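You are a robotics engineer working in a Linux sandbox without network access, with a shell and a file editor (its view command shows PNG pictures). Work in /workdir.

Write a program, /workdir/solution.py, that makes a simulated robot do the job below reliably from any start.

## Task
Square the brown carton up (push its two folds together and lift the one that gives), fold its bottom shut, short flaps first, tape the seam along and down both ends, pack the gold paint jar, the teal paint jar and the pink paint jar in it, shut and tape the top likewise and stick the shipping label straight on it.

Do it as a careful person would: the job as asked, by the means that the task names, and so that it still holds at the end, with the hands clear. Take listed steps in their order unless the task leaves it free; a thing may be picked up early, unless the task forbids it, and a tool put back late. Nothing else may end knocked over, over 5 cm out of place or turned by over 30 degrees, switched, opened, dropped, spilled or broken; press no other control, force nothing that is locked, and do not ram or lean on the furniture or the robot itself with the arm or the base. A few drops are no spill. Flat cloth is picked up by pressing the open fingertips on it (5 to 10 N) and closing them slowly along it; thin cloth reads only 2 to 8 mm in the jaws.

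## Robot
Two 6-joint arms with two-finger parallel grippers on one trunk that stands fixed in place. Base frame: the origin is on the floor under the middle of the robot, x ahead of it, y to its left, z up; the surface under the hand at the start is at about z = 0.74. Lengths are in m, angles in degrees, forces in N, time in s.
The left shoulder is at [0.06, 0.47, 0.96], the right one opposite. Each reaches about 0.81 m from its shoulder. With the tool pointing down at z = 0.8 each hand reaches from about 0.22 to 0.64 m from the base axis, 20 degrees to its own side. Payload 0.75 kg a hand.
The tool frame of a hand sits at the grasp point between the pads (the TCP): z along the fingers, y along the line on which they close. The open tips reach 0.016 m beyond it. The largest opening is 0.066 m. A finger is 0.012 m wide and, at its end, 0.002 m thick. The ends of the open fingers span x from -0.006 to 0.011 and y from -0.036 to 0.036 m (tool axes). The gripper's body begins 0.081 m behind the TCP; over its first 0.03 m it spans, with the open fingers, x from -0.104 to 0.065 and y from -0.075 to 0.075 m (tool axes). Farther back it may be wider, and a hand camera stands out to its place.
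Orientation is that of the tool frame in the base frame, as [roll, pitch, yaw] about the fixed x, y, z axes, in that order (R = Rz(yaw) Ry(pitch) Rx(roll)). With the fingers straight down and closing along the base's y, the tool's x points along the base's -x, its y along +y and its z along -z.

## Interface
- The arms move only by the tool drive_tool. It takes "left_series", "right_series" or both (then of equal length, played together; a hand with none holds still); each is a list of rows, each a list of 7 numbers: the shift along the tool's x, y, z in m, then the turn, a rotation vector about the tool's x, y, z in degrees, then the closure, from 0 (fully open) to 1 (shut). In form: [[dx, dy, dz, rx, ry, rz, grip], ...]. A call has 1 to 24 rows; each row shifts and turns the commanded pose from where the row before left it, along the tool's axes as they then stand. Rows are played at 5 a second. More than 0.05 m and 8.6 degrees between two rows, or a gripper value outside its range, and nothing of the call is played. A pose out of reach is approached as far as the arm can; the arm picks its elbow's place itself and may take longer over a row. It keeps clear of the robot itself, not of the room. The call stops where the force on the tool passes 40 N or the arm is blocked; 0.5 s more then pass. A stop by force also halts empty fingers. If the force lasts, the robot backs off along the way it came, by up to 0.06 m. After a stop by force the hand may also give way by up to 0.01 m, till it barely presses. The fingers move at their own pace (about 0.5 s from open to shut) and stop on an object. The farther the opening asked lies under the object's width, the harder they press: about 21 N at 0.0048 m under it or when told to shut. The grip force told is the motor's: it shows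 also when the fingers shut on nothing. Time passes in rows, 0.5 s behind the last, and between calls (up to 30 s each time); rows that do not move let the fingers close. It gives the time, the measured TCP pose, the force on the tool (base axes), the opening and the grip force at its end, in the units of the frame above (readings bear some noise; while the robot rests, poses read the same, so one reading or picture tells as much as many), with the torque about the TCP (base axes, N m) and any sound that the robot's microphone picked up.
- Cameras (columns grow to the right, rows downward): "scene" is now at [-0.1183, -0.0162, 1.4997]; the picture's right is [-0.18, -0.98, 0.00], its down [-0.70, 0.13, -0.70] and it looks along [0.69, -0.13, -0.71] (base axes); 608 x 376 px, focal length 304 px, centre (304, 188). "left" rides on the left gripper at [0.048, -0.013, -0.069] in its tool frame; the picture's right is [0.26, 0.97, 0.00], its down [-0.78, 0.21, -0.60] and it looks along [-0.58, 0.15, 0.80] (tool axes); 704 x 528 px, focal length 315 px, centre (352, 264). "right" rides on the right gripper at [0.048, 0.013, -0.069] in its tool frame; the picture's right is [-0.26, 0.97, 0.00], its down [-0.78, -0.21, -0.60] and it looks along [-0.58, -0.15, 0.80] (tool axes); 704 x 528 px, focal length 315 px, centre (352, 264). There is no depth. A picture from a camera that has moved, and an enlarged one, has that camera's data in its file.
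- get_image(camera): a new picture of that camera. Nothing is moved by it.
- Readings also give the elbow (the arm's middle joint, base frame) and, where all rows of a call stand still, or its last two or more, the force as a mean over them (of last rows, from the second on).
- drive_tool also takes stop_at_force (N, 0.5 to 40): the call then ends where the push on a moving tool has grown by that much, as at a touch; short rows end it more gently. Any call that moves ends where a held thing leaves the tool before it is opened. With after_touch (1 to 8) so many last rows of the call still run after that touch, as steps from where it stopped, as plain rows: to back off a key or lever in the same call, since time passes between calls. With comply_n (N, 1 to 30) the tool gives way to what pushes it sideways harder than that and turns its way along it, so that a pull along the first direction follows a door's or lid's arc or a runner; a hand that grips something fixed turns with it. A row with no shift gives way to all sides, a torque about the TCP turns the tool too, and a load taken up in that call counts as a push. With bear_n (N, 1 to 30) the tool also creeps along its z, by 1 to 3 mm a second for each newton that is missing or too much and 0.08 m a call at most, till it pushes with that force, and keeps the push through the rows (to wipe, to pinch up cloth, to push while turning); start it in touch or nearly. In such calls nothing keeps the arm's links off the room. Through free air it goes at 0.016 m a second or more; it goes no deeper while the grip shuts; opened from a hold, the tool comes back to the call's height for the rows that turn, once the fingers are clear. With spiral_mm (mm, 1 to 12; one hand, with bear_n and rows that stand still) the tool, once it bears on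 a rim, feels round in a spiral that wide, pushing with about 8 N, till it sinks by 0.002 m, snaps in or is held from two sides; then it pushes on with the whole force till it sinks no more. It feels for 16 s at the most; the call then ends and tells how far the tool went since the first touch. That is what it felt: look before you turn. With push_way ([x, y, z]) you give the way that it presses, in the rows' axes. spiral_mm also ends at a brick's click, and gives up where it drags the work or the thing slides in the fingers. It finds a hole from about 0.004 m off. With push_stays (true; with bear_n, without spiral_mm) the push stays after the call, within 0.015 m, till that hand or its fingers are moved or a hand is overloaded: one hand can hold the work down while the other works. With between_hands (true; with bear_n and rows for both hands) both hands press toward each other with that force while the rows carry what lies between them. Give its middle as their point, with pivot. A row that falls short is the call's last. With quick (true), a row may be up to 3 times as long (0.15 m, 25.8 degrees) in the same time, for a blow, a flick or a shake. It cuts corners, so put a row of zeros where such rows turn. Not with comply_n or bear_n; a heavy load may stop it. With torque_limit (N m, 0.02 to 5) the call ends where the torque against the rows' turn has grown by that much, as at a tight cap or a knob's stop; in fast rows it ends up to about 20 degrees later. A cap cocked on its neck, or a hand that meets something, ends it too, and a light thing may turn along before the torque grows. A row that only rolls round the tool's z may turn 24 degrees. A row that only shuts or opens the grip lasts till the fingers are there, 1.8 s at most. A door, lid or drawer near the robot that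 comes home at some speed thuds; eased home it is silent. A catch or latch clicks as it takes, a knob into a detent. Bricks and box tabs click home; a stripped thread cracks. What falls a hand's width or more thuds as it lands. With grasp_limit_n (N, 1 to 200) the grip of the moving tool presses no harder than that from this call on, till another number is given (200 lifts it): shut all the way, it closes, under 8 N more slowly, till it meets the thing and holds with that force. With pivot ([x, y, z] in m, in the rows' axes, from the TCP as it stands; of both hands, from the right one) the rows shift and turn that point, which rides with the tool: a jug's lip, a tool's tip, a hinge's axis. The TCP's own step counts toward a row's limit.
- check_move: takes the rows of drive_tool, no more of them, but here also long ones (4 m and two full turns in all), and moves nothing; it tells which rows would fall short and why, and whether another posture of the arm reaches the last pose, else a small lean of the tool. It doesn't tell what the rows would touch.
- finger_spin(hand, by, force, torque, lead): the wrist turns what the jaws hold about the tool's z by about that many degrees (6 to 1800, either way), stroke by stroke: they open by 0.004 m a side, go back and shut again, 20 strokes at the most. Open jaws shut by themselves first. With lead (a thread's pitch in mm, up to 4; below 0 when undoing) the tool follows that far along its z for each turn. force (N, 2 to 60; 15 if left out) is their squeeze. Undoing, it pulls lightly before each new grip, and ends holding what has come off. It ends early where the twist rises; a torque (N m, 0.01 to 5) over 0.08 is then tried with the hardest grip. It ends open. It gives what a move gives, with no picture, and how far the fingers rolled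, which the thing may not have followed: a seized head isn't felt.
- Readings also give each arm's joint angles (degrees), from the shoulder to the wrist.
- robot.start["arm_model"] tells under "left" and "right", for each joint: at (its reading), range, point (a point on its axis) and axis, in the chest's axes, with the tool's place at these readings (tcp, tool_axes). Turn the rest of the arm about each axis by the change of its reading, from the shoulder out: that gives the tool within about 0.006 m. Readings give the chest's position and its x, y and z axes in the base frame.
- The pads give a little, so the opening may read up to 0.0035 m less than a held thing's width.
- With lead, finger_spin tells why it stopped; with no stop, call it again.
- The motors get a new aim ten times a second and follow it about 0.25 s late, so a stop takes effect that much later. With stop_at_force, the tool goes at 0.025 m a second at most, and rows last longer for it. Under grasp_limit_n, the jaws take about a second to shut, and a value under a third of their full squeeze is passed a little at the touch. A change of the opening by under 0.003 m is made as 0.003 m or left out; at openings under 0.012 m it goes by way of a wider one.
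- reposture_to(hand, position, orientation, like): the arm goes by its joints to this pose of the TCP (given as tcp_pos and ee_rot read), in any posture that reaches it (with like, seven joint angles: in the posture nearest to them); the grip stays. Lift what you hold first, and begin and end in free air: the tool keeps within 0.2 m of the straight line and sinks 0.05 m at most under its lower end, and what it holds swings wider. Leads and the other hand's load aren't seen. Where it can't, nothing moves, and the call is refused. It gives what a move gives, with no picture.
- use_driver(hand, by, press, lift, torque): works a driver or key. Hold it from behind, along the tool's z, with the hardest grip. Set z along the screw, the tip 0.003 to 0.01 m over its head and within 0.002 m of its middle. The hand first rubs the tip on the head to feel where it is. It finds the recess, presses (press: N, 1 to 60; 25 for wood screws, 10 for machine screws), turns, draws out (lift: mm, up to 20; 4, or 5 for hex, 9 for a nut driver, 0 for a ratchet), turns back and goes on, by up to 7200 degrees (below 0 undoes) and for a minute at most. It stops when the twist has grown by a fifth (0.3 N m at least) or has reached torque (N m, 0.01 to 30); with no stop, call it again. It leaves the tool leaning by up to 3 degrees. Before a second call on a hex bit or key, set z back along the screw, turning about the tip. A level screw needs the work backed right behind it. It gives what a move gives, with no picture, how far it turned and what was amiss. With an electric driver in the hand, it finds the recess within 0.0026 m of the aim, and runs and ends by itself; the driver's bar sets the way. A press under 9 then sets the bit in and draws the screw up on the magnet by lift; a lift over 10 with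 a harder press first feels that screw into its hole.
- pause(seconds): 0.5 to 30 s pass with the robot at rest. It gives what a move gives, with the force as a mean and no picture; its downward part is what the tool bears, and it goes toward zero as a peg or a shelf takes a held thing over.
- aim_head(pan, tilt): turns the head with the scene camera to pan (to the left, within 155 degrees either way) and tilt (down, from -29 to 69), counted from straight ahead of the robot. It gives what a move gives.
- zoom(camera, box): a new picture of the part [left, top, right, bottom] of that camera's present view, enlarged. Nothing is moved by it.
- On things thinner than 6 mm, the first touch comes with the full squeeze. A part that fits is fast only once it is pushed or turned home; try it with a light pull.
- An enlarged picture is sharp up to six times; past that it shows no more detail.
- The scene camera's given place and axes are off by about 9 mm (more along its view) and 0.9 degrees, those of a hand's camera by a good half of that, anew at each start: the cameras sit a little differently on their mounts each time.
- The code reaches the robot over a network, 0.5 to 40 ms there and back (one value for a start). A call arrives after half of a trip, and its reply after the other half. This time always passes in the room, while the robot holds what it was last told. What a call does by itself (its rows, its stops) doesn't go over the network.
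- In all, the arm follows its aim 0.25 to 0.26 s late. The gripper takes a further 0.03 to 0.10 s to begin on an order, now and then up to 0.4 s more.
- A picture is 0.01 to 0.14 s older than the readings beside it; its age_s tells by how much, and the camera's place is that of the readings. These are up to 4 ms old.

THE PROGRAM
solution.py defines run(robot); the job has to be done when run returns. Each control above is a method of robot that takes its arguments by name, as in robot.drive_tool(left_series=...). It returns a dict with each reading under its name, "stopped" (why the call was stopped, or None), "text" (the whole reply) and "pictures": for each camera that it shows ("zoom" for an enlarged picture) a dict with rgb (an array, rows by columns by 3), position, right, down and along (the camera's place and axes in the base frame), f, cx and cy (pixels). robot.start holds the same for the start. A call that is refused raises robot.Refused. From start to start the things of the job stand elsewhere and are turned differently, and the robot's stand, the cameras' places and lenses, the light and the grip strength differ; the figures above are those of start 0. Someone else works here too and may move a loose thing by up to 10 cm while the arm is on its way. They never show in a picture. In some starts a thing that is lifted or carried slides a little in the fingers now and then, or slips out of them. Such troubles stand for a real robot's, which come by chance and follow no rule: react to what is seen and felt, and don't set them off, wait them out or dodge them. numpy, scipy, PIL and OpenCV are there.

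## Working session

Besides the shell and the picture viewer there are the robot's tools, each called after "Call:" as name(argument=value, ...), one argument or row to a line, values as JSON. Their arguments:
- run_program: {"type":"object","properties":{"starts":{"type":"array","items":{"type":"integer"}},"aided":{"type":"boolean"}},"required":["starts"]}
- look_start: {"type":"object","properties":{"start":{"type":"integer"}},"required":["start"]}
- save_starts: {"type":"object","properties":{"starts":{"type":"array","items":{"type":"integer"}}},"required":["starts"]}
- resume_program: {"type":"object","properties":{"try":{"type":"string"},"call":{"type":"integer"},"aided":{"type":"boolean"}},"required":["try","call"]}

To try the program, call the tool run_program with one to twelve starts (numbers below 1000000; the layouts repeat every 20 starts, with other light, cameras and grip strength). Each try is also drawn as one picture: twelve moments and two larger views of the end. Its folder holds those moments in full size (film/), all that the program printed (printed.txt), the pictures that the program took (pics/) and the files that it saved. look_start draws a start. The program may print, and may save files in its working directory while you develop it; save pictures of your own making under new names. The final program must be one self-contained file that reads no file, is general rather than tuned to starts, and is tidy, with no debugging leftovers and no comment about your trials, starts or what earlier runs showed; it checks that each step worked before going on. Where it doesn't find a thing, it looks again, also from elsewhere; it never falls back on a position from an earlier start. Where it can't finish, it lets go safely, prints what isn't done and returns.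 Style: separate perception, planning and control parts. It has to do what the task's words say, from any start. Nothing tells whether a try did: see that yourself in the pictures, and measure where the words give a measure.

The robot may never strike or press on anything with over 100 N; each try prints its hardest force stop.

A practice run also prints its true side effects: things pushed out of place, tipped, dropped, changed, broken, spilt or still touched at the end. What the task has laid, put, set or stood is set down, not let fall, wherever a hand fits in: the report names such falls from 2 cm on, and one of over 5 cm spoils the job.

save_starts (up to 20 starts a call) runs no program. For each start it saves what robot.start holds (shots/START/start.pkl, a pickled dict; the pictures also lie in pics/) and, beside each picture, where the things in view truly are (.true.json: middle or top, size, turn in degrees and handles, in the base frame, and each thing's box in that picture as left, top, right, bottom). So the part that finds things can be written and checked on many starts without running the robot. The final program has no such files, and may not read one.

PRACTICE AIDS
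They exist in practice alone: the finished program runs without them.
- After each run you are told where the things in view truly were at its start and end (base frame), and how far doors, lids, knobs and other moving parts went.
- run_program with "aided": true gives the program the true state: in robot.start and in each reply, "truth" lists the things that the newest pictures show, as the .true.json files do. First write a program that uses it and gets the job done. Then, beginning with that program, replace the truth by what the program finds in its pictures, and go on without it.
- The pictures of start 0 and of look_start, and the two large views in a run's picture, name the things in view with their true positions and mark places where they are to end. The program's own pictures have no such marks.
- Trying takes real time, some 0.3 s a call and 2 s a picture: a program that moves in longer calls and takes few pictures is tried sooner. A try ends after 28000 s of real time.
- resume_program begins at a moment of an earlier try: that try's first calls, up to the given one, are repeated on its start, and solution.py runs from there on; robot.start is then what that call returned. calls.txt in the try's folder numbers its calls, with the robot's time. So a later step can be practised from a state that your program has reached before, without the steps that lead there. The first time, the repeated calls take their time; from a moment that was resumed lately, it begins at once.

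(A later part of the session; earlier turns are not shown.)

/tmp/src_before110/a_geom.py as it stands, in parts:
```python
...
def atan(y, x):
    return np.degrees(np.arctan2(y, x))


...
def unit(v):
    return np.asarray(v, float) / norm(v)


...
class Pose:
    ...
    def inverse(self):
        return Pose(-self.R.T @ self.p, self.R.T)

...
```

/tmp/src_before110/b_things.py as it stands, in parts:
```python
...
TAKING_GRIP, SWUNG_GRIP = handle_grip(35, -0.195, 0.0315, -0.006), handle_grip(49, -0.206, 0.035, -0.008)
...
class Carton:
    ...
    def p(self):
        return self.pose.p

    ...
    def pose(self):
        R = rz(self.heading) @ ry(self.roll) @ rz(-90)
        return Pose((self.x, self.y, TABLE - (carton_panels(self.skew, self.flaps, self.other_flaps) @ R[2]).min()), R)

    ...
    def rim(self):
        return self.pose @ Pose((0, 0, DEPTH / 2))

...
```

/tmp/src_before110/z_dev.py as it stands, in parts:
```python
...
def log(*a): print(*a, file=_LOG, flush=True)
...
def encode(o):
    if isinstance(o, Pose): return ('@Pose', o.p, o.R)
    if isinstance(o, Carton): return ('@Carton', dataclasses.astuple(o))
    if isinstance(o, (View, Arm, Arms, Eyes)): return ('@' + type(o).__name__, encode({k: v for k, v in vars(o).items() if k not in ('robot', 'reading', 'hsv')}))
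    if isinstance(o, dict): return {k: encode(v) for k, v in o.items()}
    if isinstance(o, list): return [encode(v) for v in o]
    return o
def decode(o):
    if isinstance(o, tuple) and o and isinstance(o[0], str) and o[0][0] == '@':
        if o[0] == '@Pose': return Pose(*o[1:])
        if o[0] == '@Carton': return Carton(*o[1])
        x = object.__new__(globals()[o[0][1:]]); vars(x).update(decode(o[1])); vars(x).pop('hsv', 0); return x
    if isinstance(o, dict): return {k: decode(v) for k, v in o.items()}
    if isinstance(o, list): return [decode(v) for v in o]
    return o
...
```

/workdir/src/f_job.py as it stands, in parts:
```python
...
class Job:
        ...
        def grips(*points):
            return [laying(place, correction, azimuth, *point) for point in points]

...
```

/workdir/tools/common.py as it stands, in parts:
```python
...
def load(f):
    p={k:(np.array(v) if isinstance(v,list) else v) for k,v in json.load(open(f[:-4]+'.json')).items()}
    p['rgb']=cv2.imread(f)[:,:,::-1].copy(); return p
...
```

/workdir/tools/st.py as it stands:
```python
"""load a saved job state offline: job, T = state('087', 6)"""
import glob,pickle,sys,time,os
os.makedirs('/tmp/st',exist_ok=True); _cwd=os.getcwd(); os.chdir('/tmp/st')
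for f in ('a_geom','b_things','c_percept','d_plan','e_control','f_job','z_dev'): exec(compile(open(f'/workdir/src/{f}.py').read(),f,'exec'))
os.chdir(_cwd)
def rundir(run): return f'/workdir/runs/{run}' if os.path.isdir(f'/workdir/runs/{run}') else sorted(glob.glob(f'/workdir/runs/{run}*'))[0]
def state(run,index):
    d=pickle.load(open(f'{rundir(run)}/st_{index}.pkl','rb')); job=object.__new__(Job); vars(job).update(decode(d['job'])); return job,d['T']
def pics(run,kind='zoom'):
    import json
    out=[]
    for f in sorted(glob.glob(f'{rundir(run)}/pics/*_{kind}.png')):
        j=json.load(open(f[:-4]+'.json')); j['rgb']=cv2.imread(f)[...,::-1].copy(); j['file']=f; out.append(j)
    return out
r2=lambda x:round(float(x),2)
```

```bash
cd /workdir; cat > tools/tp.sh <<'E'
#!/bin/bash
# tp.sh run_start N LINES : tape log before the Nth complaint
grep -E "roller|SAYS.*tape|heard|=== (8|16)" runs/$1/log.txt | sed -E 's/ \|r p\[[^]]*\]//; s/ w[0-9.]+//; s/\|\| C\[[^]]*\] hrt\[[^]]*\] sk-?[0-9]+//; s/ [a-z]{3}=-?[0-9]+//g; s/ roll:[0-9]+//; s/ r\[[^]]*\]//' | awk '/heard/{sub(/.*heard:/,""); printf " <%s>", $0; next} {printf "\n%s", $0}' | cut -c1-130 | awk -v N=$2 '/SAYS/{n++} {print} n==N{exit}' | tail -${3:-20}
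E
chmod +x tools/tp.sh; for n in 1 2 3 4; do echo "##### 100 $n"; tools/tp.sh 111_start100 $n 22; done
```

```text
##### 100 1

=== 8 shut and tape the bottom (after call 207, t=390.6, real 550)
#233 tape_far_wall:1996 e[0 -1 -6] F[-14 -3 -10]  roller[241 89 42] lean-3 side11
#234 e[1 -1 -7] F[-16 -3 -12]  roller[174 16 51] lean-21 side1
>> saw grip [-188 36 -6] pitch52 roller [166 13 51] ERR [-3 4 -1] grip32.9
#237 e[1 -2 -11] F[18 1 0]  roller[164 5 -19] lean-25 side-2
>> saw grip [-188 34 -5] pitch52 roller [159 2 -21] ERR [-1 3 -3] grip33.4
#240 e[1 -1 -10] F[19 1 -1]  roller[157 4 -23] lean-25 side-2
#241 e[2 -2 -9] F[18 2 -2]  roller[127 5 -23] lean-25 side-2
#242 e[3 -6 -10] F[19 0 -1]  roller[126 3 -23] lean-25 side-2
#243 e[4 -7 -8] F[19 0 -1]  roller[127 2 -26] lean-23 side-2
#244 e[5 -8 -9] F[19 -1 -2]  roller[127 2 -28] lean-22 side-2
#245 e[6 -10 -9] F[19 -2 -1]  roller[127 2 -30] lean-21 side-1
#246 e[7 -12 -9] F[21 -3 -2]  roller[126 2 -32] lean-20 side-1
#247 e[7 -13 -9] F[20 -1 -1]  roller[126 0 -35] lean-19 side-1
#248 e[7 -12 -8] F[18 -2 -2]  roller[127 3 -38] lean-16 side-1
#249 e[9 -15 -8] F[21 -2 -1]  roller[128 2 -39] lean-16 side-1
#250 e[11 -17 -7] F[23 -4 -1]  roller[126 1 -38] lean-16 side-1
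>> SAYS Trying to shut and tape the bottom: the tape did not stick to the far wall.
##### 100 2
#320 e[2 -2 10] F[-3 -10 1]  roller[-47 7 13] lean9 side-0 < rip>
#321 e[2 -2 10] F[-2 -10 1]  roller[-85 7 13] lean9 side-0 < rip>
#322 e[-3 0 -8] F[2 -16 -9]  roller[-125 2 21] lean43 side2
#323 e[-2 0 -9] F[5 -17 -5]  roller[-131 2 6] lean62 side5
>> saw grip [-199 32 -4] pitch51 roller [-130 1 2] ERR [1 4 -7] grip33.3
#326 e[-2 0 -9] F[5 -19 -5]  roller[-135 -3 1] lean65 side6
#327 e[-3 1 -7] F[2 -11 -3]  roller[-123 2 5] lean68 side3
#328 e[-3 0 -9] F[-1 8 -2]  roller[-118 8 9] lean70 side3
#329 e[-3 1 -13] F[-1 6 -7]  roller[-116 9 11] lean73 side3
#330 e[-2 0 -10] F[1 2 -1]  roller[-162 -2 -11] lean65 side6
#331 e[-2 1 -10] F[4 -19 -4]  roller[-136 1 -9] lean68 side3
#332 e[-2 0 -10] F[-3 6 -1]  roller[-127 4 -5] lean70 side2
#333 e[-3 0 -9] F[3 -20 -4]  roller[-124 7 2] lean72 side2
#334 e[-2 0 -12] F[3 -9 -3]  roller[-170 -2 -26] lean65 side5
#335 e[-2 1 -9] F[3 -11 -3]  roller[-144 2 -20] lean68 side3
#336 e[-1 0 -8] F[1 -10 -3]  roller[-134 4 -15] lean70 side1
#337 e[-2 0 -8] F[-2 6 -2]  roller[-126 9 -10] lean72 side2
#338 e[-2 -1 -12] F[3 -13 -4]  roller[-171 -1 -37] lean65 side4
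#339 e[-2 0 -9] F[1 -10 -2]  roller[-146 2 -32] lean68 side1
#340 e[-2 0 -11] F[0 3 -1]  roller[-136 6 -28] lean70 side2
#341 e[-2 0 -13] F[-2 6 -2]  roller[-126 9 -25] lean72 side1
>> SAYS Trying to shut and tape the bottom: the tape did not stick to the near wall. < snap>
##### 100 3
#634 e[0 -1 -5] F[-9 0 -6]  roller[162 13 55] lean-21 side1
>> saw grip [-190 35 -4] pitch52 roller [167 15 48] ERR [2 4 -5] grip32.9
#637 e[-1 -1 -6] F[2 -1 1]  roller[150 -2 -9] lean-26 side-2
>> saw grip [-190 35 -3] pitch52 roller [154 0 -16] ERR [0 4 -5] grip32.5
#640 e[-1 -1 -9] F[16 0 -5]  roller[148 -1 -18] lean-26 side-2
#641 e[3 -7 -8] F[18 -2 -4]  roller[128 -1 -20] lean-24 side-1
#642 e[3 -8 -7] F[17 -2 -5]  roller[126 -2 -21] lean-23 side-1 < rip>
#643 e[3 -9 -4] F[6 -4 2]  roller[126 -1 -43] lean-22 side-1 < rip>
#644 e[3 -8 -9] F[4 -2 -12]  roller[126 -2 -32] lean-21 side-1 < rip>
#645 e[2 -6 -7] F[3 -2 -8]  roller[124 -2 4] lean-21 side-1 < rip>
#646 e[-1 -1 -6] F[-14 -2 -7]  roller[137 -2 15] lean-24 side-2 < rip>
#647 e[-1 0 -9] F[10 7 -1]  roller[101 -9 38] lean8 side-3
>> saw grip [-190 36 -8] pitch51 roller [95 -7 37] ERR [-10 2 0] grip33.1
#650 e[-1 -1 -6] F[1 -1 1]  roller[102 1 26] lean9 side-2
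#651 e[1 1 4] F[4 2 11]  roller[100 2 13] lean9 side-2
#652 e[3 1 8] F[8 3 14]  roller[101 1 13] lean9 side-3
#653 e[5 0 13] F[7 2 18]  roller[101 1 13] lean9 side-3
#654 e[5 0 17] F[7 3 20]  roller[102 3 13] lean9 side-3
#655 e[6 2 22] F[9 4 23]  roller[100 1 13] lean10 side-4
#656 e[8 2 26] F[9 4 26]  roller[100 1 13] lean10 side-4
#657 e[9 2 31] F[11 5 28]  roller[99 2 13] lean10 side-5
>> SAYS Trying to shut and tape the top: the tape did not stick to the top. < snap>
##### 100 4
#707 e[2 -7 -9] F[18 -1 -4]  roller[126 -3 -19] lean-25 side-2
#708 e[3 -8 -8] F[17 -2 -4]  roller[127 -1 -22] lean-23 side-1 < rip>
#709 e[4 -9 -5] F[5 -4 2]  roller[125 1 -41] lean-22 side-1 < rip>
#710 e[3 -8 -9] F[4 -2 -11]  roller[126 -3 -32] lean-22 side-2 < rip>
#711 e[1 -5 -6] F[2 -1 -9]  roller[119 -1 7] lean-23 side-1
#712 e[-1 -2 -7] F[-14 0 -6]  roller[140 -2 14] lean-24 side-2
#713 e[-1 -1 -6] F[2 0 0]  roller[144 -1 -27] lean-24 side-2
#714 e[4 -11 -4] F[5 -5 1]  roller[127 -1 -44] lean-21 side-1 < rip>
#715 e[4 -10 -9] F[5 -3 -12]  roller[126 -2 -34] lean-21 side-1 < rip>
#716 e[3 -10 -7] F[3 -2 -10]  roller[125 -5 2] lean-21 side-2 < rip>
#717 e[0 -2 -7] F[-13 0 -7]  roller[140 2 13] lean-24 side-1
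#718 e[0 -1 -9] F[10 6 -3]  roller[103 -10 37] lean8 side-3
>> saw grip [-192 34 -8] pitch51 roller [97 -7 34] ERR [-8 1 -1] grip33.2
#721 e[-1 -2 -6] F[0 0 1]  roller[101 0 27] lean9 side-2
#722 e[0 0 2] F[1 2 9]  roller[101 4 13] lean9 side-1
#723 e[3 -1 6] F[6 2 14]  roller[100 4 13] lean8 side-2
#724 e[4 -1 11] F[7 3 17]  roller[102 5 13] lean9 side-2
#725 e[5 -1 16] F[8 2 20]  roller[101 2 13] lean9 side-2
#726 e[6 -1 20] F[8 3 23]  roller[100 5 13] lean9 side-2
#727 e[7 0 25] F[9 3 25]  roller[100 3 13] lean10 side-3
#728 e[8 0 29] F[11 5 30]  roller[99 3 13] lean10 side-3
>> SAYS Trying to shut and tape the top: the tape did not stick to the top. < snap>
```

```bash
cd /workdir; echo "### 116"; tools/tp.sh 111_start116 1 20; echo "### 99"; tools/tp.sh 111_start99 1 50; echo "### 112"; tools/tp.sh 111_start112 2 22
```

```text
### 116
#277 e[-1 2 -9] F[0 5 -6]  roller[-185 -3 52] lean8 side-1
#278 e[1 2 -7] F[-12 -6 -15]  roller[52 6 118] lean-13 side-0
=== 16 shut and tape the top (after call 447, t=844.2, real 1176)
#475 tape_far_wall:1996 e[0 -3 -9] F[-17 -4 -8]  roller[266 78 36] lean1 side11
#476 e[1 -2 -8] F[-14 -2 -7]  roller[164 9 48] lean-21 side2
>> saw grip [-194 35 -9] pitch53 roller [167 9 43] ERR [5 1 -5] grip26.6
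#479 e[1 -2 -11] F[-5 -1 -2]  roller[156 -3 -16] lean-26 side-3
>> saw grip [-197 34 -9] pitch52 roller [157 -1 -23] ERR [2 1 -6] grip25.7
#482 e[2 -3 -10] F[6 2 -1]  roller[155 4 -18] lean-26 side-1
#483 e[4 -6 -9] F[22 1 -3]  roller[127 1 -17] lean-25 side-1
#484 e[5 -8 -8] F[22 1 -3]  roller[127 -1 -18] lean-24 side-1
#485 e[6 -10 -6] F[23 1 -2]  roller[129 -3 -20] lean-23 side-1
#486 e[8 -11 -6] F[22 1 -3]  roller[127 -1 -21] lean-22 side-1
#487 e[7 -11 -7] F[23 -1 -3]  roller[127 -1 -24] lean-21 side-1
#488 e[8 -12 -6] F[22 0 -3]  roller[127 -3 -27] lean-19 side-1
#489 e[9 -13 -6] F[22 -2 -2]  roller[128 -3 -29] lean-17 side-1
#490 e[11 -16 -5] F[23 -1 -3]  roller[128 -4 -30] lean-17 side-1
#491 e[11 -16 -5] F[23 -1 -4]  roller[128 -3 -32] lean-15 side-1
#492 e[12 -16 -6] F[24 -1 -2]  roller[129 -4 -35] lean-14 side-1
>> SAYS Trying to shut and tape the top: the tape did not stick to the far wall.
### 99
#510 e[2 -5 -5] F[-1 -2 -9]  roller[119 3 10] lean-14 side-1
#511 e[0 -1 -7] F[-19 -4 -10]  roller[131 5 21] lean-19 side-1
#512 e[-1 -1 -8] F[4 0 1]  roller[153 4 -21] lean-19 side-1
#513 e[5 -11 -5] F[4 -4 0]  roller[127 3 -46] lean-11 side0 < rip>
#514 e[5 -11 -8] F[2 -3 -12]  roller[128 0 -33] lean-11 side-1 < rip>
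#515 e[3 -8 -4] F[2 -1 -10]  roller[123 2 6] lean-12 side-0 < rip>
#516 e[-1 -2 -7] F[-20 -4 -10]  roller[128 4 21] lean-20 side-1
#517 e[0 -1 -6] F[13 7 0]  roller[109 10 45] lean12 side1
>> saw grip [-215 33 -10] pitch49 roller [98 3 33] ERR [-17 -4 -11] grip24.4
#520 e[0 0 -6] F[12 9 1]  roller[87 7 37] lean13 side0
#521 e[-2 0 -5] F[2 1 1]  roller[85 5 17] lean13 side0
#522 e[-1 0 -3] F[3 2 3]  roller[83 4 14] lean12 side-0
#523 e[1 1 1] F[7 5 10]  roller[83 8 13] lean13 side0 < rip>
#524 e[1 2 6] F[6 5 12]  roller[83 9 13] lean13 side0
#525 e[0 -2 6] F[6 6 1]  roller[35 4 13] lean13 side0 < rip, rip>
#526 tape_top:2027 |l p[425 -16 889] e[-1 2 -2] F[-14 12 1]  roller[35 3 13] lean13 side0
#527 e[0 -1 5] F[8 9 2]  roller[2 4 13] lean13 side1 < rip>
#528 e[-2 -2 5] F[6 7 0]  roller[-39 1 13] lean12 side0 < rip>
#529 tape_top:2030 |l p[409 -43 875] e[0 1 -1] F[2 -2 4]  roller[-37 2 13] lean12 side1
#530 tape_top:2031 |l p[409 -43 873] e[0 1 0] F[3 -2 4]  roller[-37 2 13] lean12 side1
#531 tape_top:2031 |l p[409 -43 871] e[0 1 -1] F[3 -2 4]  roller[-37 2 13] lean12 side1
#532 tape_top:2031 |l p[409 -43 869] e[0 1 0] F[4 -3 3]  roller[-36 0 13] lean13 side0
#533 tape_top:2031 |l p[409 -43 867] e[0 1 0] F[3 -4 4]  roller[-36 0 13] lean13 side0
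#534 tape_top:2031 |l p[409 -43 865] e[0 0 0] F[3 -2 4]  roller[-36 0 13] lean13 side0
#535 tape_top:2031 |l p[409 -43 862] e[0 1 0] F[3 -2 5]  roller[-38 -2 13] lean12 side-0
#536 tape_top:2031 |l p[409 -43 859] e[0 1 -1] F[4 -2 4]  roller[-38 -2 13] lean12 side-0
#537 tape_top:2031 |l p[408 -43 856] e[-1 1 -2] F[-2 1 3]  roller[-38 -2 13] lean12 side-0
#538 tape_top:2031 |l p[408 -43 854] e[-1 1 -2] F[1 1 4]  roller[-38 -2 13] lean12 side-0
#539 tape_top:2031 |l p[408 -43 854] e[-1 0 0] F[3 -4 4]  roller[-39 0 13] lean12 side0
#540 tape_top:2031 |l p[408 -44 854] e[-1 0 2] F[1 0 5]  roller[-39 0 13] lean12 side0
#541 tape_top:2031 |l p[408 -44 854] e[-1 -1 4] F[1 -1 6]  roller[-38 0 13] lean12 side1
#542 tape_top:2032 |l p[409 -45 854] e[0 -1 8] F[1 0 9]  roller[-38 0 13] lean12 side1
#543 e[0 -2 5] F[-2 -10 -3]  roller[-72 2 13] lean12 side1 < rip>
#544 e[0 -2 4] F[-2 -10 -3]  roller[-109 2 13] lean12 side1 < rip>
#545 e[-4 -2 -4] F[2 -15 -8]  roller[-145 -4 41] lean44 side1
#546 e[-3 -2 -6] F[6 -17 -4]  roller[-158 -4 27] lean66 side2
>> saw grip [-196 33 -11] pitch49 roller [-158 -4 15] ERR [-4 -7 -10] grip23.5
#549 e[-2 -3 -7] F[-1 2 -1]  roller[-136 2 10] lean70 side3
#550 e[-3 -1 -5] F[-4 18 -8]  roller[-111 4 14] lean71 side3
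#551 e[-3 -2 -5] F[-1 2 0]  roller[-101 7 21] lean73 side2
#552 e[-3 -2 -5] F[0 3 -2]  roller[-92 13 25] lean75 side3
#553 e[-3 -2 -5] F[-2 4 0]  roller[-137 1 0] lean70 side3 < snap>
#554 e[-10 0 -5] F[-8 18 -8]  roller[-126 -2 -10] lean67 side2 < rip>
#555 e[-3 -2 -5] F[-1 3 0]  roller[-144 -8 -29] lean66 side1
#556 e[-10 1 -4] F[-7 18 -8]  roller[-126 -8 -31] lean66 side0 < rip>
#557 e[-9 -1 -5] F[-4 -1 -1]  roller[-125 -11 -47] lean66 side-1 < rip, snap, rip>
#558 e[-2 -1 -4] F[0 15 1]  roller[-171 1 45] lean19 side2 < snap>
#559 e[-3 -1 -5] F[1 14 0]  roller[-174 1 52] lean13 side2
#560 e[0 0 -6] F[-14 -7 -14]  roller[61 4 102] lean-7 side-1
>> SAYS Trying to shut and tape the top: the tape tore off.
### 112
#570 e[4 -8 -7] F[18 0 -4]  roller[127 -2 -24] lean-22 side-2
#571 e[4 -8 -7] F[19 -1 -5]  roller[126 -3 -26] lean-20 side-2 < rip>
#572 e[5 -10 -6] F[7 -4 1]  roller[127 -2 -41] lean-19 side-2 < rip>
#573 e[4 -9 -9] F[2 -3 -12]  roller[127 -5 -29] lean-18 side-3
#574 e[1 -4 -8] F[0 -1 -10]  roller[119 -4 7] lean-20 side-3
#575 e[0 -2 -8] F[-15 -2 -8]  roller[137 0 18] lean-22 side-3
#576 e[1 -3 -8] F[2 0 1]  roller[148 0 -22] lean-23 side-2
#577 e[5 -11 -6] F[6 -4 1]  roller[127 -1 -45] lean-17 side-1 < rip>
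#578 e[4 -10 -10] F[2 -3 -12]  roller[126 -4 -33] lean-17 side-2
#579 e[3 -8 -7] F[1 -2 -8]  roller[123 -5 5] lean-18 side-3 < rip>
#580 e[0 -3 -8] F[-17 -1 -8]  roller[137 -3 16] lean-22 side-3 < rip>
#581 e[1 -2 -8] F[12 6 1]  roller[105 4 42] lean9 side-0
>> saw grip [-197 37 -8] pitch51 roller [96 0 39] ERR [-9 0 -1] grip22.4
#584 e[0 -3 -7] F[8 5 0]  roller[98 1 26] lean10 side-1
#585 e[2 1 2] F[6 4 12]  roller[97 6 13] lean10 side-1
#586 e[4 -1 7] F[7 4 13]  roller[97 5 13] lean10 side-1
#587 e[5 -1 12] F[7 3 16]  roller[98 4 13] lean10 side-2
#588 e[5 -1 16] F[7 4 18]  roller[98 4 13] lean11 side-2
#589 e[6 -1 21] F[8 3 22]  roller[97 6 13] lean11 side-2
#590 e[7 0 25] F[9 4 25]  roller[96 7 13] lean12 side-2
#591 e[8 0 30] F[10 5 28]  roller[95 6 13] lean12 side-2
>> SAYS Trying to shut and tape the top: the tape did not stick to the top. < snap>
```

```bash
cd /workdir; cat tools/nearwall.py; python3 tools/nearwall.py 111 | cut -c1-260; grep -E "^#(22[0-9]|23[0-9]|24[0-9]|250) " runs/111_start100/log.txt | grep -oE "^#[0-9]+ [a-z_]+|\|l p[^|]*|C\[[^]]*\] hrt\[[^]]*\]" | tr '\n' ' ' | sed 's/#/\n#/g' | grep -E "C\[|\|l" | cut -c1-150
```

```text
import re,sys,glob
for d in sorted(sum((glob.glob(f'runs/{r}_start*') for r in sys.argv[1:]),[])):
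    L=open(d+'/log.txt').read().split('\n'); seqs=[]; cur=None; step=None
    for l in L:
        m=re.match(r'=== (\d+)',l)
        if m: step=m[1]
        m=re.search(r'roller\[(-?\d+) (-?\d+) (-?\d+)\] lean(-?\d+)',l)
        if m and l.startswith('#'):
            u,v,z,le=map(int,m.groups())
            if u<-110 and le>45 and z<25 and cur is None: cur=[]; seqs.append((step,cur))
            if cur is not None:
                if le<35 and len(cur)>2: cur=None
                else: cur.append(f'{u},{v},{z}/{le}')
        elif 'heard' in l and cur is not None and cur:
            cur[-1]+=' '+''.join(w[0].upper() for w in re.findall(r'snap|rip',l))
    for st,c in seqs: print(d[5:].replace('_start','.'),st,' | '.join(c))
111.100 8 -131,2,6/62 | -135,-3,1/65 | -123,2,5/68 | -118,8,9/70 | -116,9,11/73 | -162,-2,-11/65 | -136,1,-9/68 | -127,4,-5/70 | -124,7,2/72 | -170,-2,-26/65 | -144,2,-20/68 | -134,4,-15/70 | -126,9,-10/72 | -171,-1,-37/65 | -146,2,-32/68 | -136,6,-28/70 | -12
111.100 8 -132,-2,8/64 | -137,2,-1/67 | -125,7,-7/66 R | -143,2,-26/64 | -125,7,-29/65 R | -124,6,-40/65 R | -125,8,-54/65 | -124,7,-65/65
111.100 16 -133,-14,12/63 | -137,-2,2/67 | -125,0,1/66 R | -142,-4,-19/65 | -125,-3,-22/65 R | -125,-3,-37/64 | -125,-3,-49/64 RSR
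111.112 8 -142,-5,13/65 | -133,-2,1/67 | -125,-3,-16/64 R | -140,-6,-34/63 | -125,-3,-39/62 R | -125,-3,-54/62 | -125,-3,-67/62 | -125,-1,-79/61
111.112 16 -144,-2,17/64 | -138,0,4/67 | -117,0,9/68 | -101,3,14/71 | -91,3,16/73 | -139,-7,-11/67 | -125,-4,-15/65 R | -144,-7,-35/64 | -125,-3,-38/64 R | -124,-4,-56/63 SR
111.116 8 -148,-13,-2/60 | -135,-2,-10/65 | -124,-3,-14/64 R | -142,-5,-34/62 | -124,-2,-37/62 R | -125,-1,-52/62 | -125,0,-65/62 | -124,0,-78/62
111.116 16 -148,-25,3/62 | -142,-1,-6/65 | -126,-1,-8/65 R | -143,-4,-26/64 | -126,-1,-28/63 R | -125,0,-44/63 R | -125,0,-57/63 SR
111.117 8 -159,-25,-10/58 | -138,8,-37/62 | -126,6,-46/59 | -125,1,-53/56 R | -153,-8,-68/55 | -125,-5,-71/56 | -125,-3,-86/56 | -124,-3,-97/56 | -124,-5,-109/57
111.117 16 -158,-25,-10/58 | -140,11,-30/61 | -126,12,-34/60 | -124,8,-43/58 R | -154,1,-58/55 | -125,3,-62/57 SR
111.118 8 -144,-35,-6/60 | -139,0,-24/63 | -126,2,-29/61 R | -144,0,-45/60 | -127,3,-51/59 | -127,2,-63/58 | -126,2,-78/58 | -127,2,-89/58
111.118 16 -145,-32,-7/58 | -144,6,-19/62 | -126,8,-23/62 | -126,7,-26/60 R | -155,1,-44/57 | -125,7,-50/59 RSR
111.65 8 -139,-4,6/68 | -116,1,10/70 | -103,4,16/72 | -94,10,18/73 | -139,-2,-5/68 | -126,1,-8/67 R | -143,-4,-25/67 | -125,1,-27/67 R | -124,2,-38/67 R | -124,2,-51/67 | -125,3,-64/67
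111.65 16 -137,-5,24/65 | -143,-5,11/68 | -116,-3,12/70 | -108,1,20/72 | -95,4,25/74 | -142,-7,-1/68 | -124,-5,2/69 R | -143,-8,-19/67 | -125,-5,-20/68 R | -125,0,-35/67 | -125,-1,-48/67 RSR
111.66 8 -156,0,13/63 | -139,1,-4/67 | -126,-1,-12/65 | -125,-4,-17/63 | -126,-7,-22/61 R | -165,-19,-39/56 | -127,-13,-42/61 R | -127,-8,-56/60 | -128,-8,-70/60 | -127,-6,-81/60
111.66 16 -158,-1,20/63 | -139,5,0/66 | -125,5,-10/64 | -126,3,-16/62 R | -153,-4,-33/59 | -125,0,-37/61 R | -126,0,-53/60 SR
111.82 8 -143,-12,2/62 | -135,0,-4/66 | -126,2,-20/62 | -126,0,-23/61 R | -150,-6,-35/59 | -127,-4,-42/60 R | -126,-6,-54/60 | -126,-7,-68/60 | -128,-8,-82/59
111.82 16 -140,-20,7/63 | -138,-4,0/65 | -125,1,-10/63 | -125,1,-14/62 R | -155,-6,-31/58 | -127,-2,-35/60 R | -126,-5,-49/60 RSR
111.83 8 -135,-1,9/71 | -109,3,13/73 | -100,8,20/74 | -89,12,26/77 | -136,0,-5/70 | -126,-3,-8/70 R | -140,-6,-26/69 | -125,-2,-28/69 R | -125,-1,-40/70 R | -125,-1,-55/69 | -125,-1,-68/69
111.83 16 -135,-6,9/72 | -110,-2,15/73 | -99,4,19/75 | -90,6,23/77 | -136,-8,-5/71 | -126,-6,-9/70 R | -139,-9,-29/69 | -125,-6,-31/68 R | -125,-5,-43/69 R | -124,-5,-43/70 | -124,-6,-43/70 | -124,-6,-43/70 | -124,-6,-43/70 | -124,-6,-43/70
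111.84 8 -141,-11,3/63 | -130,1,-9/67 | -125,2,-21/65 R | -143,2,-35/63 | -126,3,-40/64 R | -126,5,-51/63 | -124,6,-63/64 | -126,6,-78/63
111.84 16 -145,-17,6/64 | -136,7,-9/66 | -125,7,-15/65 R | -141,6,-33/64 | -126,7,-36/63 R | -126,5,-51/62 RSR
111.94 8 -140,-11,12/64 | -131,1,-4/67 | -125,5,-7/67 R | -144,4,-25/65 | -124,7,-25/67 R | -125,6,-38/66 R | -125,7,-50/66 | -125,8,-63/66
111.94 16 -139,-13,18/65 | -131,-6,4/68 | -115,2,11/69 R | -133,-5,-16/67 | -126,-3,-25/64 R | -125,-1,-40/63 R | -124,-1,-53/63 SR
111.99 8 -153,4,24/67 | -139,5,7/70 | -114,7,14/71 | -103,10,17/73 | -94,16,20/75 | -141,3,-6/68 | -125,2,-13/68 R | -143,-2,-31/67 | -125,1,-34/67 R | -125,1,-48/67 R | -125,1,-62/67 | -126,1,-76/66
111.99 16 -136,2,10/70 | -111,4,14/71 | -101,7,21/73 | -92,13,25/75 | -137,1,0/70 S | -126,-2,-10/67 R | -144,-8,-29/66 | -126,-8,-31/66 R | -125,-11,-47/66 RSR
111.99 16 -143,7,9/68 | -114,8,14/72 | -104,12,17/73 | -95,15,21/75 | -142,4,-5/68 | -125,6,-5/69 | -125,1,-14/67 R | -152,-5,-29/64 | -125,0,-35/66 R | -124,0,-51/65 RSR
#225 hover_over_gun C[361 -104 864] hrt[46 0 0] 
#232 take_gun C[361 -104 864] hrt[46 0 0] 
#240 roll C[361 -105 864] hrt[46 0 0] 
#243 roll C[360 -104 864] hrt[46 0 0] 
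#247 roll C[360 -104 864] hrt[46 0 0] 
#249 roll C[360 -104 864] hrt[46 0 0] 
```

```bash
cd /workdir; for s in 117 118 116 84 83 65 99; do echo "## $s"; grep -E "saw grip" runs/111_start$s/log.txt | awk 'NR%4==0' | cut -c1-100; done; tools/tp.sh 111_start117 9 400 | grep -A16 -m1 "roller\[-[67][0-9] " | cut -c1-110; grep -n "def find_grip" -A48 src/c_percept.py
```

```text
## 117
>> saw grip [-194 35 -14] pitch46 roller [-157 -31 22] ERR [0 -14 31] grip29.4
>> saw grip [-203 37 -12] pitch45 roller [-153 -37 14] ERR [3 -19 27] grip28.6
## 118
>> saw grip [-199 35 -10] pitch46 roller [-141 -32 12] ERR [2 -11 18] grip22.7
>> saw grip [-202 35 -10] pitch44 roller [-134 -37 7] ERR [5 -10 14] grip22.5
## 116
>> saw grip [-197 36 -13] pitch49 roller [-145 -8 4] ERR [4 0 4] grip26.2
>> saw grip [-192 35 -9] pitch52 roller [153 -1 -19] ERR [0 0 -4] grip25.9
## 84
>> saw grip [-189 36 -14] pitch50 roller [-145 -10 11] ERR [-6 -1 7] grip28.4
>> saw grip [-194 34 -10] pitch46 roller [-144 -20 10] ERR [-5 -8 5] grip29.0
## 83
>> saw grip [-187 32 -3] pitch49 roller [-161 12 22] ERR [1 3 -15] grip32.8
>> saw grip [-176 32 -6] pitch43 roller [-166 8 21] ERR [-3 2 -10] grip33.0
## 65
>> saw grip [-188 33 -3] pitch38 roller [167 -34 47] ERR [-1 0 -6] grip32.9
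>> saw grip [-188 32 0] pitch37 roller [171 -30 54] ERR [-1 -2 -4] grip32.6
## 99
>> saw grip [-197 33 -11] pitch50 roller [-152 1 12] ERR [-2 -8 -13] grip24.4
>> saw grip [-196 33 -11] pitch49 roller [-158 -4 15] ERR [-4 -7 -10] grip23.5
>> saw grip [-197 32 -11] pitch49 roller [-153 -3 20] ERR [-1 -6 -9] grip24.1
#317 e[2 -3 11] F[-2 -8 2]  roller[-70 -12 13] lean5 side-1 < rip>
#318 e[-2 2 1] F[-3 -5 -4]  roller[-121 -17 3] lean3 side-3 < rip>
#319 e[-2 0 -6] F[2 -17 -12]  roller[-156 -30 13] lean32 side-2
#320 e[-1 1 -7] F[7 -21 -8]  roller[-159 -25 -10] lean58 side1
>> saw grip [-194 35 -14] pitch46 roller [-157 -31 22] ERR [0 -14 31] grip29.4
#323 e[-2 1 -10] F[-6 19 -5]  roller[-138 8 -37] lean62 side5
#324 e[-9 2 -9] F[-8 21 -5]  roller[-126 6 -46] lean59 side5
#325 e[-10 2 -8] F[-7 13 -2]  roller[-125 1 -53] lean56 side2 < rip>
#326 e[-2 0 -8] F[-1 1 0]  roller[-153 -8 -68] lean55 side1
#327 e[-11 2 -8] F[-9 21 -6]  roller[-125 -5 -71] lean56 side0
#328 e[-10 2 -6] F[-5 3 0]  roller[-125 -3 -86] lean56 side1
#329 e[-9 2 -5] F[-6 6 0]  roller[-124 -3 -97] lean56 side0
#330 e[-10 2 -6] F[-5 6 1]  roller[-124 -5 -109] lean57 side0
#331 e[-2 1 -7] F[-1 17 2]  roller[-194 3 12] lean17 side4 < snap>
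#332 e[-2 0 -8] F[1 17 4]  roller[-198 11 32] lean7 side5
#333 e[1 -1 -7] F[-14 -6 -17]  roller[33 15 109] lean-15 side4
=== 16 shut and tape the top (after call 493, t=953.2, real 1343)
244:def find_grip(view, tool):
245-    """How the tape gun stands to the hand's reading, as the tool's pose in the gun's frame; or None.
246-
247-    A picture does not tell how far off a thing is; that is settled by how much each number usually varies.
248-    """
249-    usual = vec(0.018, 0.003, 0.004, 2.5, 2.5, 1, 0.5)
250-    brown, tape, red = (view.evidence(name) for name in ("brown", "tape", "red"))
251-    layers = [(np.maximum(brown, red), GUN_ROLL), (tape, GUN_STRIP), (red, GUN_RED)]
252-
253-    def gun(x):
254-        grip = TAKING_GRIP.toward(SWUNG_GRIP, 0.5 + x[6])
255-        return tool @ Pose((0, 0, 0), grip.R.T) @ Pose(x[:3], turn(x[3:6])) @ Pose(-grip.p)
256-
257-    def score(x):
258-        area = sum(covered(view, evidence, placed(gun(x), shape)) for evidence, shape in layers) / view.scale(tool.p) ** 2
259-        return area - 0.0001 * np.sum((x / usual) ** 2)
260-
261-    best = max((climb(score, np.r_[np.zeros(6), swing], usual, 3) for swing in (-0.5, 0.5)), key=lambda result: result[1])[0]
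262-    return gun(best).inverse() @ tool if filled(view, "vivid", placed(gun(best), GUN_ROLL + GUN_RED)) > 0.7 else None
263-
264-
265-def fit_carton(view, evidence, guess, free_skew=False, reach=0.016):
266-    """The carton that covers the evidence best near a guess, and its score in pixels."""
267-    def carton(x):
268-        heading = guess.heading + wrap(x[2] - guess.heading, 180)
269-        return guess.but(x=x[0], y=x[1], heading=heading, skew=x[3] if free_skew else guess.skew)
270-
271-    count = 4 if free_skew else 3
272-    smooth = cv2.GaussianBlur(evidence, (0, 0), 0.0015 * view.scale(guess.pose.p))
273-    best, score = climb(lambda x: covered(view, smooth, carton(x).shape), (*guess.place, guess.skew)[:count],
274-                        (reach, reach, 6, 6)[:count], 4)
275-    return carton(best), score
276-
277-
278-def belied(view, carton):
279-    """Whether the upper side looks wrong for the carton's state. An open end is dark, and the bottom has tape on it."""
280-    patch = on_table(*carton.place) @ block((-0.05, 0.05), (-0.06, 0.06), (carton.shape[..., 2].max() - TABLE,))
281-    dark = np.quantile(view.at(view.hsv[2], np.linspace(np.linspace(*patch[:2], 12), np.linspace(*patch[2:], 12), 12)), 0.3) < 0.82
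282-    if carton.roll == STANDING:
283-        return dark == (carton.flaps == FLAPS_SHUT)
284-    return dark or (filled(view, "tape", [patch]) > 0.2) != (carton.roll == UPSIDE_DOWN)
285-
286-
287-def find_carton(view, expected, *others):
288-    """The carton in the state that fits best, near where it is expected or at any patch of card; or None."""
289-    evidence = view.evidence("brown")
290-    elsewhere = (point[:2] for point in blobs(view, view.colour("card"), expected.p[2], 0.015)[:3])
291-    for x, y in (expected.p[:2], *elsewhere):
292-        fits = [fit_carton(view, evidence, guess.but(x=x, y=y), guess.may_shear) for guess in (expected, *others)]
```

```bash
cd /workdir; cat > /tmp/ge.py <<'E'
import re,glob,numpy as np
rows=[]
for d in sorted(glob.glob('runs/10[3-9]_start*')+glob.glob('runs/11[0-9]_start*')):
    cur=[]
    for l in open(d+'/log.txt'):
        if 'tape_far_wall' in l and l.startswith('#') and 'roller' in l: cur=[]
        m=re.search(r'saw grip \[(.*?)\] pitch(-?\d+) roller \[(.*?)\] ERR \[(.*?)\]',l)
        if m:
            cur.append([list(map(int,m[3].split())),list(map(int,m[4].split())),int(m[2])])
            if len(cur)==4: rows.append((d[5:],cur)); cur=[]
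print(len(rows))
E=np.array([[c[1] for c in r[1]] for r in rows],float); S=np.array([[c[0] for c in r[1]] for r in rows],float)
np.set_printoptions(precision=2,suppress=True,linewidth=200)
print('mean',E.mean(0)); print('sd',E.std(0))
T=S-E
print('true 4th mean',T[:,3].mean(0),'sd',T[:,3].std(0))
y=E[:,3,2]
def fit(X,name):
    X=np.column_stack([np.ones(len(y)),X]); b=np.linalg.lstsq(X,y,rcond=None)[0]; r=y-X@b
    print(name,b,'sd',r.std().round(1),'max',r.min().round(),r.max().round()); return r
fit(E[:,2,2],'z3'); fit(np.c_[E[:,2,2],E[:,1,0]],'z3,u2'); fit(S[:,3],'seen4'); fit(np.c_[S[:,3],E[:,2,2]],'seen4,z3'); r=fit(np.c_[S[:,3],E[:,2,2],E[:,1,0]],'seen4,z3,u2')
fit(np.c_[S[:,3],E[:,2,2],E[:,2,0]],'seen4,z3,u3')
fit(np.c_[S[:,3],E[:,3,0]],'seen4,u4')
fit(np.c_[S[:,3],E[:,3,0],E[:,2,2]],'seen4,u4,z3')
for i in np.argsort(-abs(y))[:14]: print(rows[i][0],E[i].astype(int).tolist(),S[i,3],r[i].round())
E
python3 /tmp/ge.py
```

```text
87
mean [[-2.79  1.2  -2.02]
 [-3.17  0.87 -1.99]
 [-5.29  2.24 -6.54]
 [-0.8  -3.16 -0.13]]
sd [[6.37 3.59 5.35]
 [6.38 3.27 5.64]
 [7.77 3.28 3.73]
 [3.44 5.48 8.56]]
true 4th mean [-131.24   -3.77   13.54] sd [63.22 10.22 12.56]
z3 [-1.99 -0.28] sd 8.5 max -17.0 29.0
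z3,u2 [-0.05 -0.42  0.89] sd 6.3 max -19.0 18.0
seen4 [-13.56  -0.03  -0.63   0.39] sd 5.0 max -10.0 12.0
seen4,z3 [-15.51  -0.05  -0.68   0.54   0.46] sd 4.8 max -10.0 12.0
seen4,z3,u2 [-15.77  -0.05  -0.53   0.63   0.36   0.45] sd 4.4 max -10.0 10.0
seen4,z3,u3 [-16.94  -0.09  -0.38   0.67   0.4    0.68] sd 3.8 max -10.0 7.0
seen4,u4 [-12.9   -0.03  -0.63   0.35  -0.21] sd 4.9 max -10.0 12.0
seen4,u4,z3 [-14.83  -0.05  -0.69   0.5   -0.23   0.47] sd 4.7 max -9.0 12.0
111_start117 [[10, 7, -11], [9, 6, -12], [10, 7, -13], [0, -14, 31]] [-157.  -31.   22.] 8.0
111_start117 [[7, 7, -9], [7, 7, -9], [9, 8, -14], [3, -19, 27]] [-153.  -37.   14.] 8.0
108_start78 [[7, 3, -9], [8, 1, -11], [8, 4, -13], [-2, -17, 21]] [-149.  -35.   15.] 2.0
108_start78 [[7, 2, -13], [7, 2, -11], [4, 4, -10], [2, -17, 18]] [-135.  -41.   13.] -3.0
111_start118 [[8, 9, -6], [9, 7, -11], [9, 7, -10], [2, -11, 18]] [-141.  -32.   12.] 1.0
111_start83 [[-16, -4, 10], [-18, -4, 11], [-25, -1, -13], [1, 3, -15]] [-161.   12.   22.] -3.0
110_start99 [[-15, -8, 5], [-15, -6, 6], [-19, -4, -11], [0, -6, -15]] [-151.    3.   11.] -2.0
108_start65 [[1, 1, -10], [1, -2, -9], [-1, 2, -9], [2, 4, -14]] [-134.    2.    9.] -7.0
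110_start99 [[-13, -7, 2], [-14, -7, 6], [-20, -5, -10], [0, -4, -14]] [-149.    5.   11.] -1.0
111_start118 [[9, 8, -12], [6, 8, -13], [7, 9, -10], [5, -10, 14]] [-134.  -37.    7.] -1.0
111_start99 [[-16, -6, 4], [-16, -8, 7], [-19, -4, -10], [-2, -8, -13]] [-152.    1.   12.] -2.0
111_start65 [[-1, -2, -4], [2, 0, -11], [-4, -1, -4], [3, 2, -12]] [-129.    3.   10.] -8.0
108_start75 [[8, 9, -10], [5, 10, -12], [6, 7, -8], [6, -8, 12]] [-142.  -26.    9.] 1.0
110_start83 [[-17, -3, 9], [-17, -3, 11], [-23, -1, -12], [-3, 2, -12]] [-160.   13.   26.] -3.0
```

```bash
cd /workdir; grep -n "TAKING_GRIP =\|SWUNG_GRIP =" -B2 -A1 src/b_things.py; cat > /tmp/ge2.py <<'E'
exec(open('tools/st.py').read())
data=[]
for d in sorted(glob.glob('runs/10[3-9]_start*')+glob.glob('runs/11[0-9]_start*')):
    if not os.path.exists(d+'/grips.pkl'): continue
    for g in pickle.load(open(d+'/grips.pkl','rb')):
        if g['true'] is None: continue
        tool,true,carton=decode(g['tool']),decode(g['true']),decode(g['carton'])
        N=tool@SWUNG_GRIP.inverse(); c=carton.rim.inverse()@N; lean=atan(c.R[0,0],-c.R[2,0])
        kind=3 if lean>40 else 2 if lean>-5 else 1 if c.p[2]<0.015 else 0
        data.append(dict(d=d[5:],kind=kind,tool=tool,true=true,carton=carton,view=g['view'],N=N))
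pickle.dump([dict(x,tool=encode(x['tool']),true=encode(x['true']),carton=encode(x['carton']),N=encode(x['N'])) for x in data],open('/tmp/grips_all.pkl','wb'))
np.set_printoptions(precision=1,suppress=True)
for k in range(4):
    X=np.array([1000*(x['N'].inverse()@x['true'].p) for x in data if x['kind']==k])
    C=np.cov(X.T); w,V=np.linalg.eigh(C)
    print(k,len(X),'gun-frame mean',X.mean(0),'sd',X.std(0),'pcs',np.sqrt(w[::-1]),np.round(V[:,::-1].T,2).tolist())
    x=[x for x in data if x['kind']==k][0]; v=decode(x['view']); print('   ray in gun frame',np.round(x['N'].R.T@unit(x['N'].p-v.position if hasattr(v,'position') else x['N'].p-v.pose.p),2).tolist())
E
python3 /tmp/ge2.py; sed -n 1,60p src/c_percept.py
```

```text
60-
61-# The gun is taken at 35 degrees. It may swing down in the jaws, at most till it rests against the hand.
62:TAKING_GRIP, SWUNG_GRIP = handle_grip(35, -0.195, 0.0315, -0.006), handle_grip(49, -0.206, 0.035, -0.008)
63-
0 133 gun-frame mean [-14.9   2.    3.4] sd [10.2  8.5 16.1] pcs [16.4 12.3  4.3] [[-0.0, 0.19, 0.98], [0.8, 0.58, -0.11], [-0.59, 0.79, -0.15]]
   ray in gun frame [0.39, 0.86, -0.32]
1 89 gun-frame mean [-13.9   2.1   3.4] sd [11.3  8.6 17.4] pcs [17.9 13.1  4.3] [[0.19, 0.23, 0.95], [0.81, 0.51, -0.29], [-0.55, 0.83, -0.09]]
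   ray in gun frame [0.38, 0.88, -0.28]
2 129 gun-frame mean [-12.1   4.8   2.8] sd [ 6.6  8.6 14.6] pcs [15.   9.5  4.2] [[-0.23, 0.04, 0.97], [0.46, 0.88, 0.07], [0.86, -0.47, 0.22]]
   ray in gun frame [0.81, 0.54, -0.25]
3 118 gun-frame mean [-12.9   3.5   5. ] sd [ 7.8 10.7 15.6] pcs [15.8 12.   5.3] [[-0.15, 0.07, 0.99], [-0.49, 0.86, -0.13], [0.86, 0.51, 0.1]]
   ray in gun frame [0.77, -0.55, -0.32]
# =====================================================================================================
# Perception
# =====================================================================================================

# hue, its tolerance, and the ranges of saturation and of brightness; the table is grey with brightness 1
COLOURS = {
    "card": (31, 13, (0.22, 0.61), (0.15, 9)),
    "tape": (30, 6.5, (0.6, 9), (0.25, 9)),
    "brown": (31, 13, (0.22, 9), (0.15, 9)),
    "gold": (43, 6.5, (0.5, 9), (0.5, 9)),
    "teal": (177, 20, (0.33, 9), (0.3, 9)),
    "pink": (331, 16, (0.42, 9), (0.4, 9)),
    "red": (3, 13, (0.42, 9), (0.3, 9)),
    "vivid": (0, 999, (0.33, 9), (0.25, 9)),
    "white": (0, 999, (-9, 0.15), (1.25, 9)),
    "grey": (0, 999, (-9, 0.13), (0.68, 1.3)),
    "dark": (0, 999, (-9, 0.28), (-9, 0.6)),
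}


def ramp(excess, width):
    return np.clip(0.5 + excess / width, 0, 1)


class View:
    """A picture with the camera that took it."""

    def __init__(self, picture, mount=Pose((0, 0, 0)), grey=128.0):
        self.picture = picture
        self.pose = Pose(picture["position"], np.column_stack([picture[k] for k in ("right", "down", "along")])) @ mount
        self.focal, self.centre = picture["f"], vec(picture["cx"], picture["cy"]) - 0.5
        self.size = vec(*picture["rgb"].shape[1::-1])
        self.grey = grey

    @cached_property
    def hsv(self):
        balanced = cv2.GaussianBlur(np.float32(self.picture["rgb"] / self.grey), (0, 0), 0.7)
        return cv2.split(cv2.cvtColor(balanced, cv2.COLOR_RGB2HSV))

    def pixels(self, points):
        seen = (np.asarray(points) - self.pose.p) @ self.pose.R
        return self.centre + self.focal * seen[..., :2] / np.maximum(seen[..., 2:], 1e-3)

    def on_level(self, pixels, z):
        """Where the rays through the pixels meet a level."""
        flat = (np.asarray(pixels, float) - self.centre) / self.focal
        rays = np.concatenate([flat, np.ones_like(flat[..., :1])], -1) @ self.pose.R.T
        return self.pose.p + rays * (z - self.pose.p[2]) / rays[..., 2:]

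    def scale(self, point):
        """Pixels to a metre at a point."""
        return self.focal / ((np.asarray(point) - self.pose.p) @ self.pose.R[:, 2])

    def colour(self, name):
        """From 0 to 1 for each pixel."""
        hue, tolerance, *ranges = COLOURS[name]
        match = ramp(tolerance - np.abs(wrap(self.hsv[0] - hue)), 4)
        for channel, (low, high) in zip(self.hsv[1:], ranges):
            match = match * ramp(np.minimum(channel - low, high - channel), 0.1)
        return np.float32(match)
```

```bash
cd /workdir; nproc; grep -n "^def \|^HAND\|^UPPER" src/a_geom.py; sed -n '/^def tool_at/,/^def joint_spare/p' src/a_geom.py; sed -n '/^def handle_grip/,/^$/p' src/b_things.py; sed -n '/^def climb/,/^$/p' src/*.py
```

```text
2
18:def vec(*parts):
22:def sin(degrees):
26:def cos(degrees):
30:def atan(y, x):
34:def norm(v):
38:def unit(v):
42:def wrap(degrees, period=360):
46:def turn(rotation_vector):
51:def turn_of(matrix):
55:def rx(degrees):
59:def ry(degrees):
63:def rz(degrees):
67:def axes(z, y=None, x=None):
103:HANDS = ("left", "right")
105:UPPER_ARM, FOREARM, HAND, ELBOW_OFFSET = 0.3059, 0.3, 0.1997, 11.31
110:def shoulder(hand):
114:def tool_at(hand, joints):
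124:def joints_for(hand, pose):
138:def within_reach(hand, pose):
144:def flip_wrist(joints):
149:def joints_near(hand, pose, like):
154:def between(poses, step=0.02, swing=5.0):
164:def wrist_travel(hand, first, second):
170:def postures(hand, poses):
176:def joint_spare(joints):
181:def least_bend(joints):
def tool_at(hand, joints):
    """Forward kinematics."""
    swing, lift, elbow, twist, bend, roll = joints
    s = -SIDE[hand]
    forearm = rz(s * swing) @ ry(lift + elbow - 90)
    wrist = shoulder(hand) + rz(s * swing) @ ry(lift + ELBOW_OFFSET) @ UP * UPPER_ARM + forearm[:, 0] * FOREARM
    R = forearm @ rx(s * twist) @ ry(bend) @ rx(s * roll) @ ry(90)
    return Pose(wrist + R[:, 2] * HAND, R)


def joints_for(hand, pose):
    """Inverse kinematics with the elbow up and the wrist bent forward, for a pose within reach."""
    s = -SIDE[hand]
    wrist = pose.p - pose.R[:, 2] * HAND - shoulder(hand)
    swing, out, reach = atan(wrist[1], wrist[0]), norm(wrist[:2]), norm(wrist)
    inner = np.degrees(np.arccos((UPPER_ARM ** 2 + reach ** 2 - FOREARM ** 2) / (2 * UPPER_ARM * reach)))
    lean = atan(out, wrist[2]) - inner
    pitch = atan(UPPER_ARM * cos(lean) - wrist[2], out - UPPER_ARM * sin(lean))
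    M = (rz(swing) @ ry(pitch)).T @ pose.R @ ry(-90)
    bend = np.degrees(np.arccos(np.clip(M[0, 0], -1, 1)))
    lift = lean - ELBOW_OFFSET
    return vec(s * swing, lift, pitch + 90 - lift, s * atan(M[1, 0], -M[2, 0]), bend, s * atan(M[0, 1], M[0, 2]))


def within_reach(hand, pose):
    """The pose itself, or the nearest one with the same axes that the arm reaches."""
    wrist = pose @ (0, 0, -HAND) - shoulder(hand)
    return pose.shifted(unit(wrist) * np.clip(norm(wrist), 0.06, UPPER_ARM + FOREARM - 0.006) - wrist)


def flip_wrist(joints):
    """The other posture of the wrist for the same pose."""
    return wrap(joints * vec(1, 1, 1, 1, -1, 1) + vec(0, 0, 0, 180, 0, 180))


def joints_near(hand, pose, like):
    joints = joints_for(hand, within_reach(hand, pose))
    return min((joints, flip_wrist(joints)), key=lambda option: norm(option - like))


def between(poses, step=0.02, swing=5.0):
    """The poses with more of them in between."""
    path = [poses[0]]
    for first, second in zip(poses, poses[1:]):
        way = first.inverse() @ second
        count = int(np.ceil(max(norm(way.p) / step, norm(turn_of(way.R)) / swing, 1e-9)))
        path += [first.toward(second, (k + 1) / count) for k in range(count)]
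    return path


def wrist_travel(hand, first, second):
    """Degrees that the forearm would twist between two poses at its fastest pace; it whirls near a straight wrist."""
    twists = [joints_for(hand, within_reach(hand, first.toward(second, k / 4)))[3] for k in range(5)]
    return 4 * np.abs(wrap(np.diff(twists), 180)).max()


def postures(hand, poses):
    """The joints along the poses, for each of the wrist's two postures; the arm keeps the one that it begins in."""
    joints = np.array([joints_for(hand, within_reach(hand, pose)) for pose in poses])
    return [np.unwrap(each, period=360, axis=0) for each in (joints, flip_wrist(joints))]


def joint_spare(joints):
def handle_grip(pitch, along, across, up):
    """The tool in the gun's frame."""
    return Pose((along, across, up), axes((sin(pitch), 0, -cos(pitch)), y=(0, -1, 0)))

def climb(score, guess, steps, halvings=5):
    """Pattern search for the numbers with the highest score."""
    best, steps = vec(*guess), vec(*steps)
    top = score(best)
    ways = list(np.eye(len(best)))
    ways += [a + sign * b for k, a in enumerate(ways) for b in ways[:k] for sign in (1, -1)]
    for _ in range(halvings + 1):
        for _ in range(12):
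            before = top
            for way in ways:
                for sign in (1, -1):
                    while (tried := score(best + sign * way * steps)) > top:
                        best, top = best + sign * way * steps, tried
            if top == before:
                break
        steps = steps / 2
    return best, top
```

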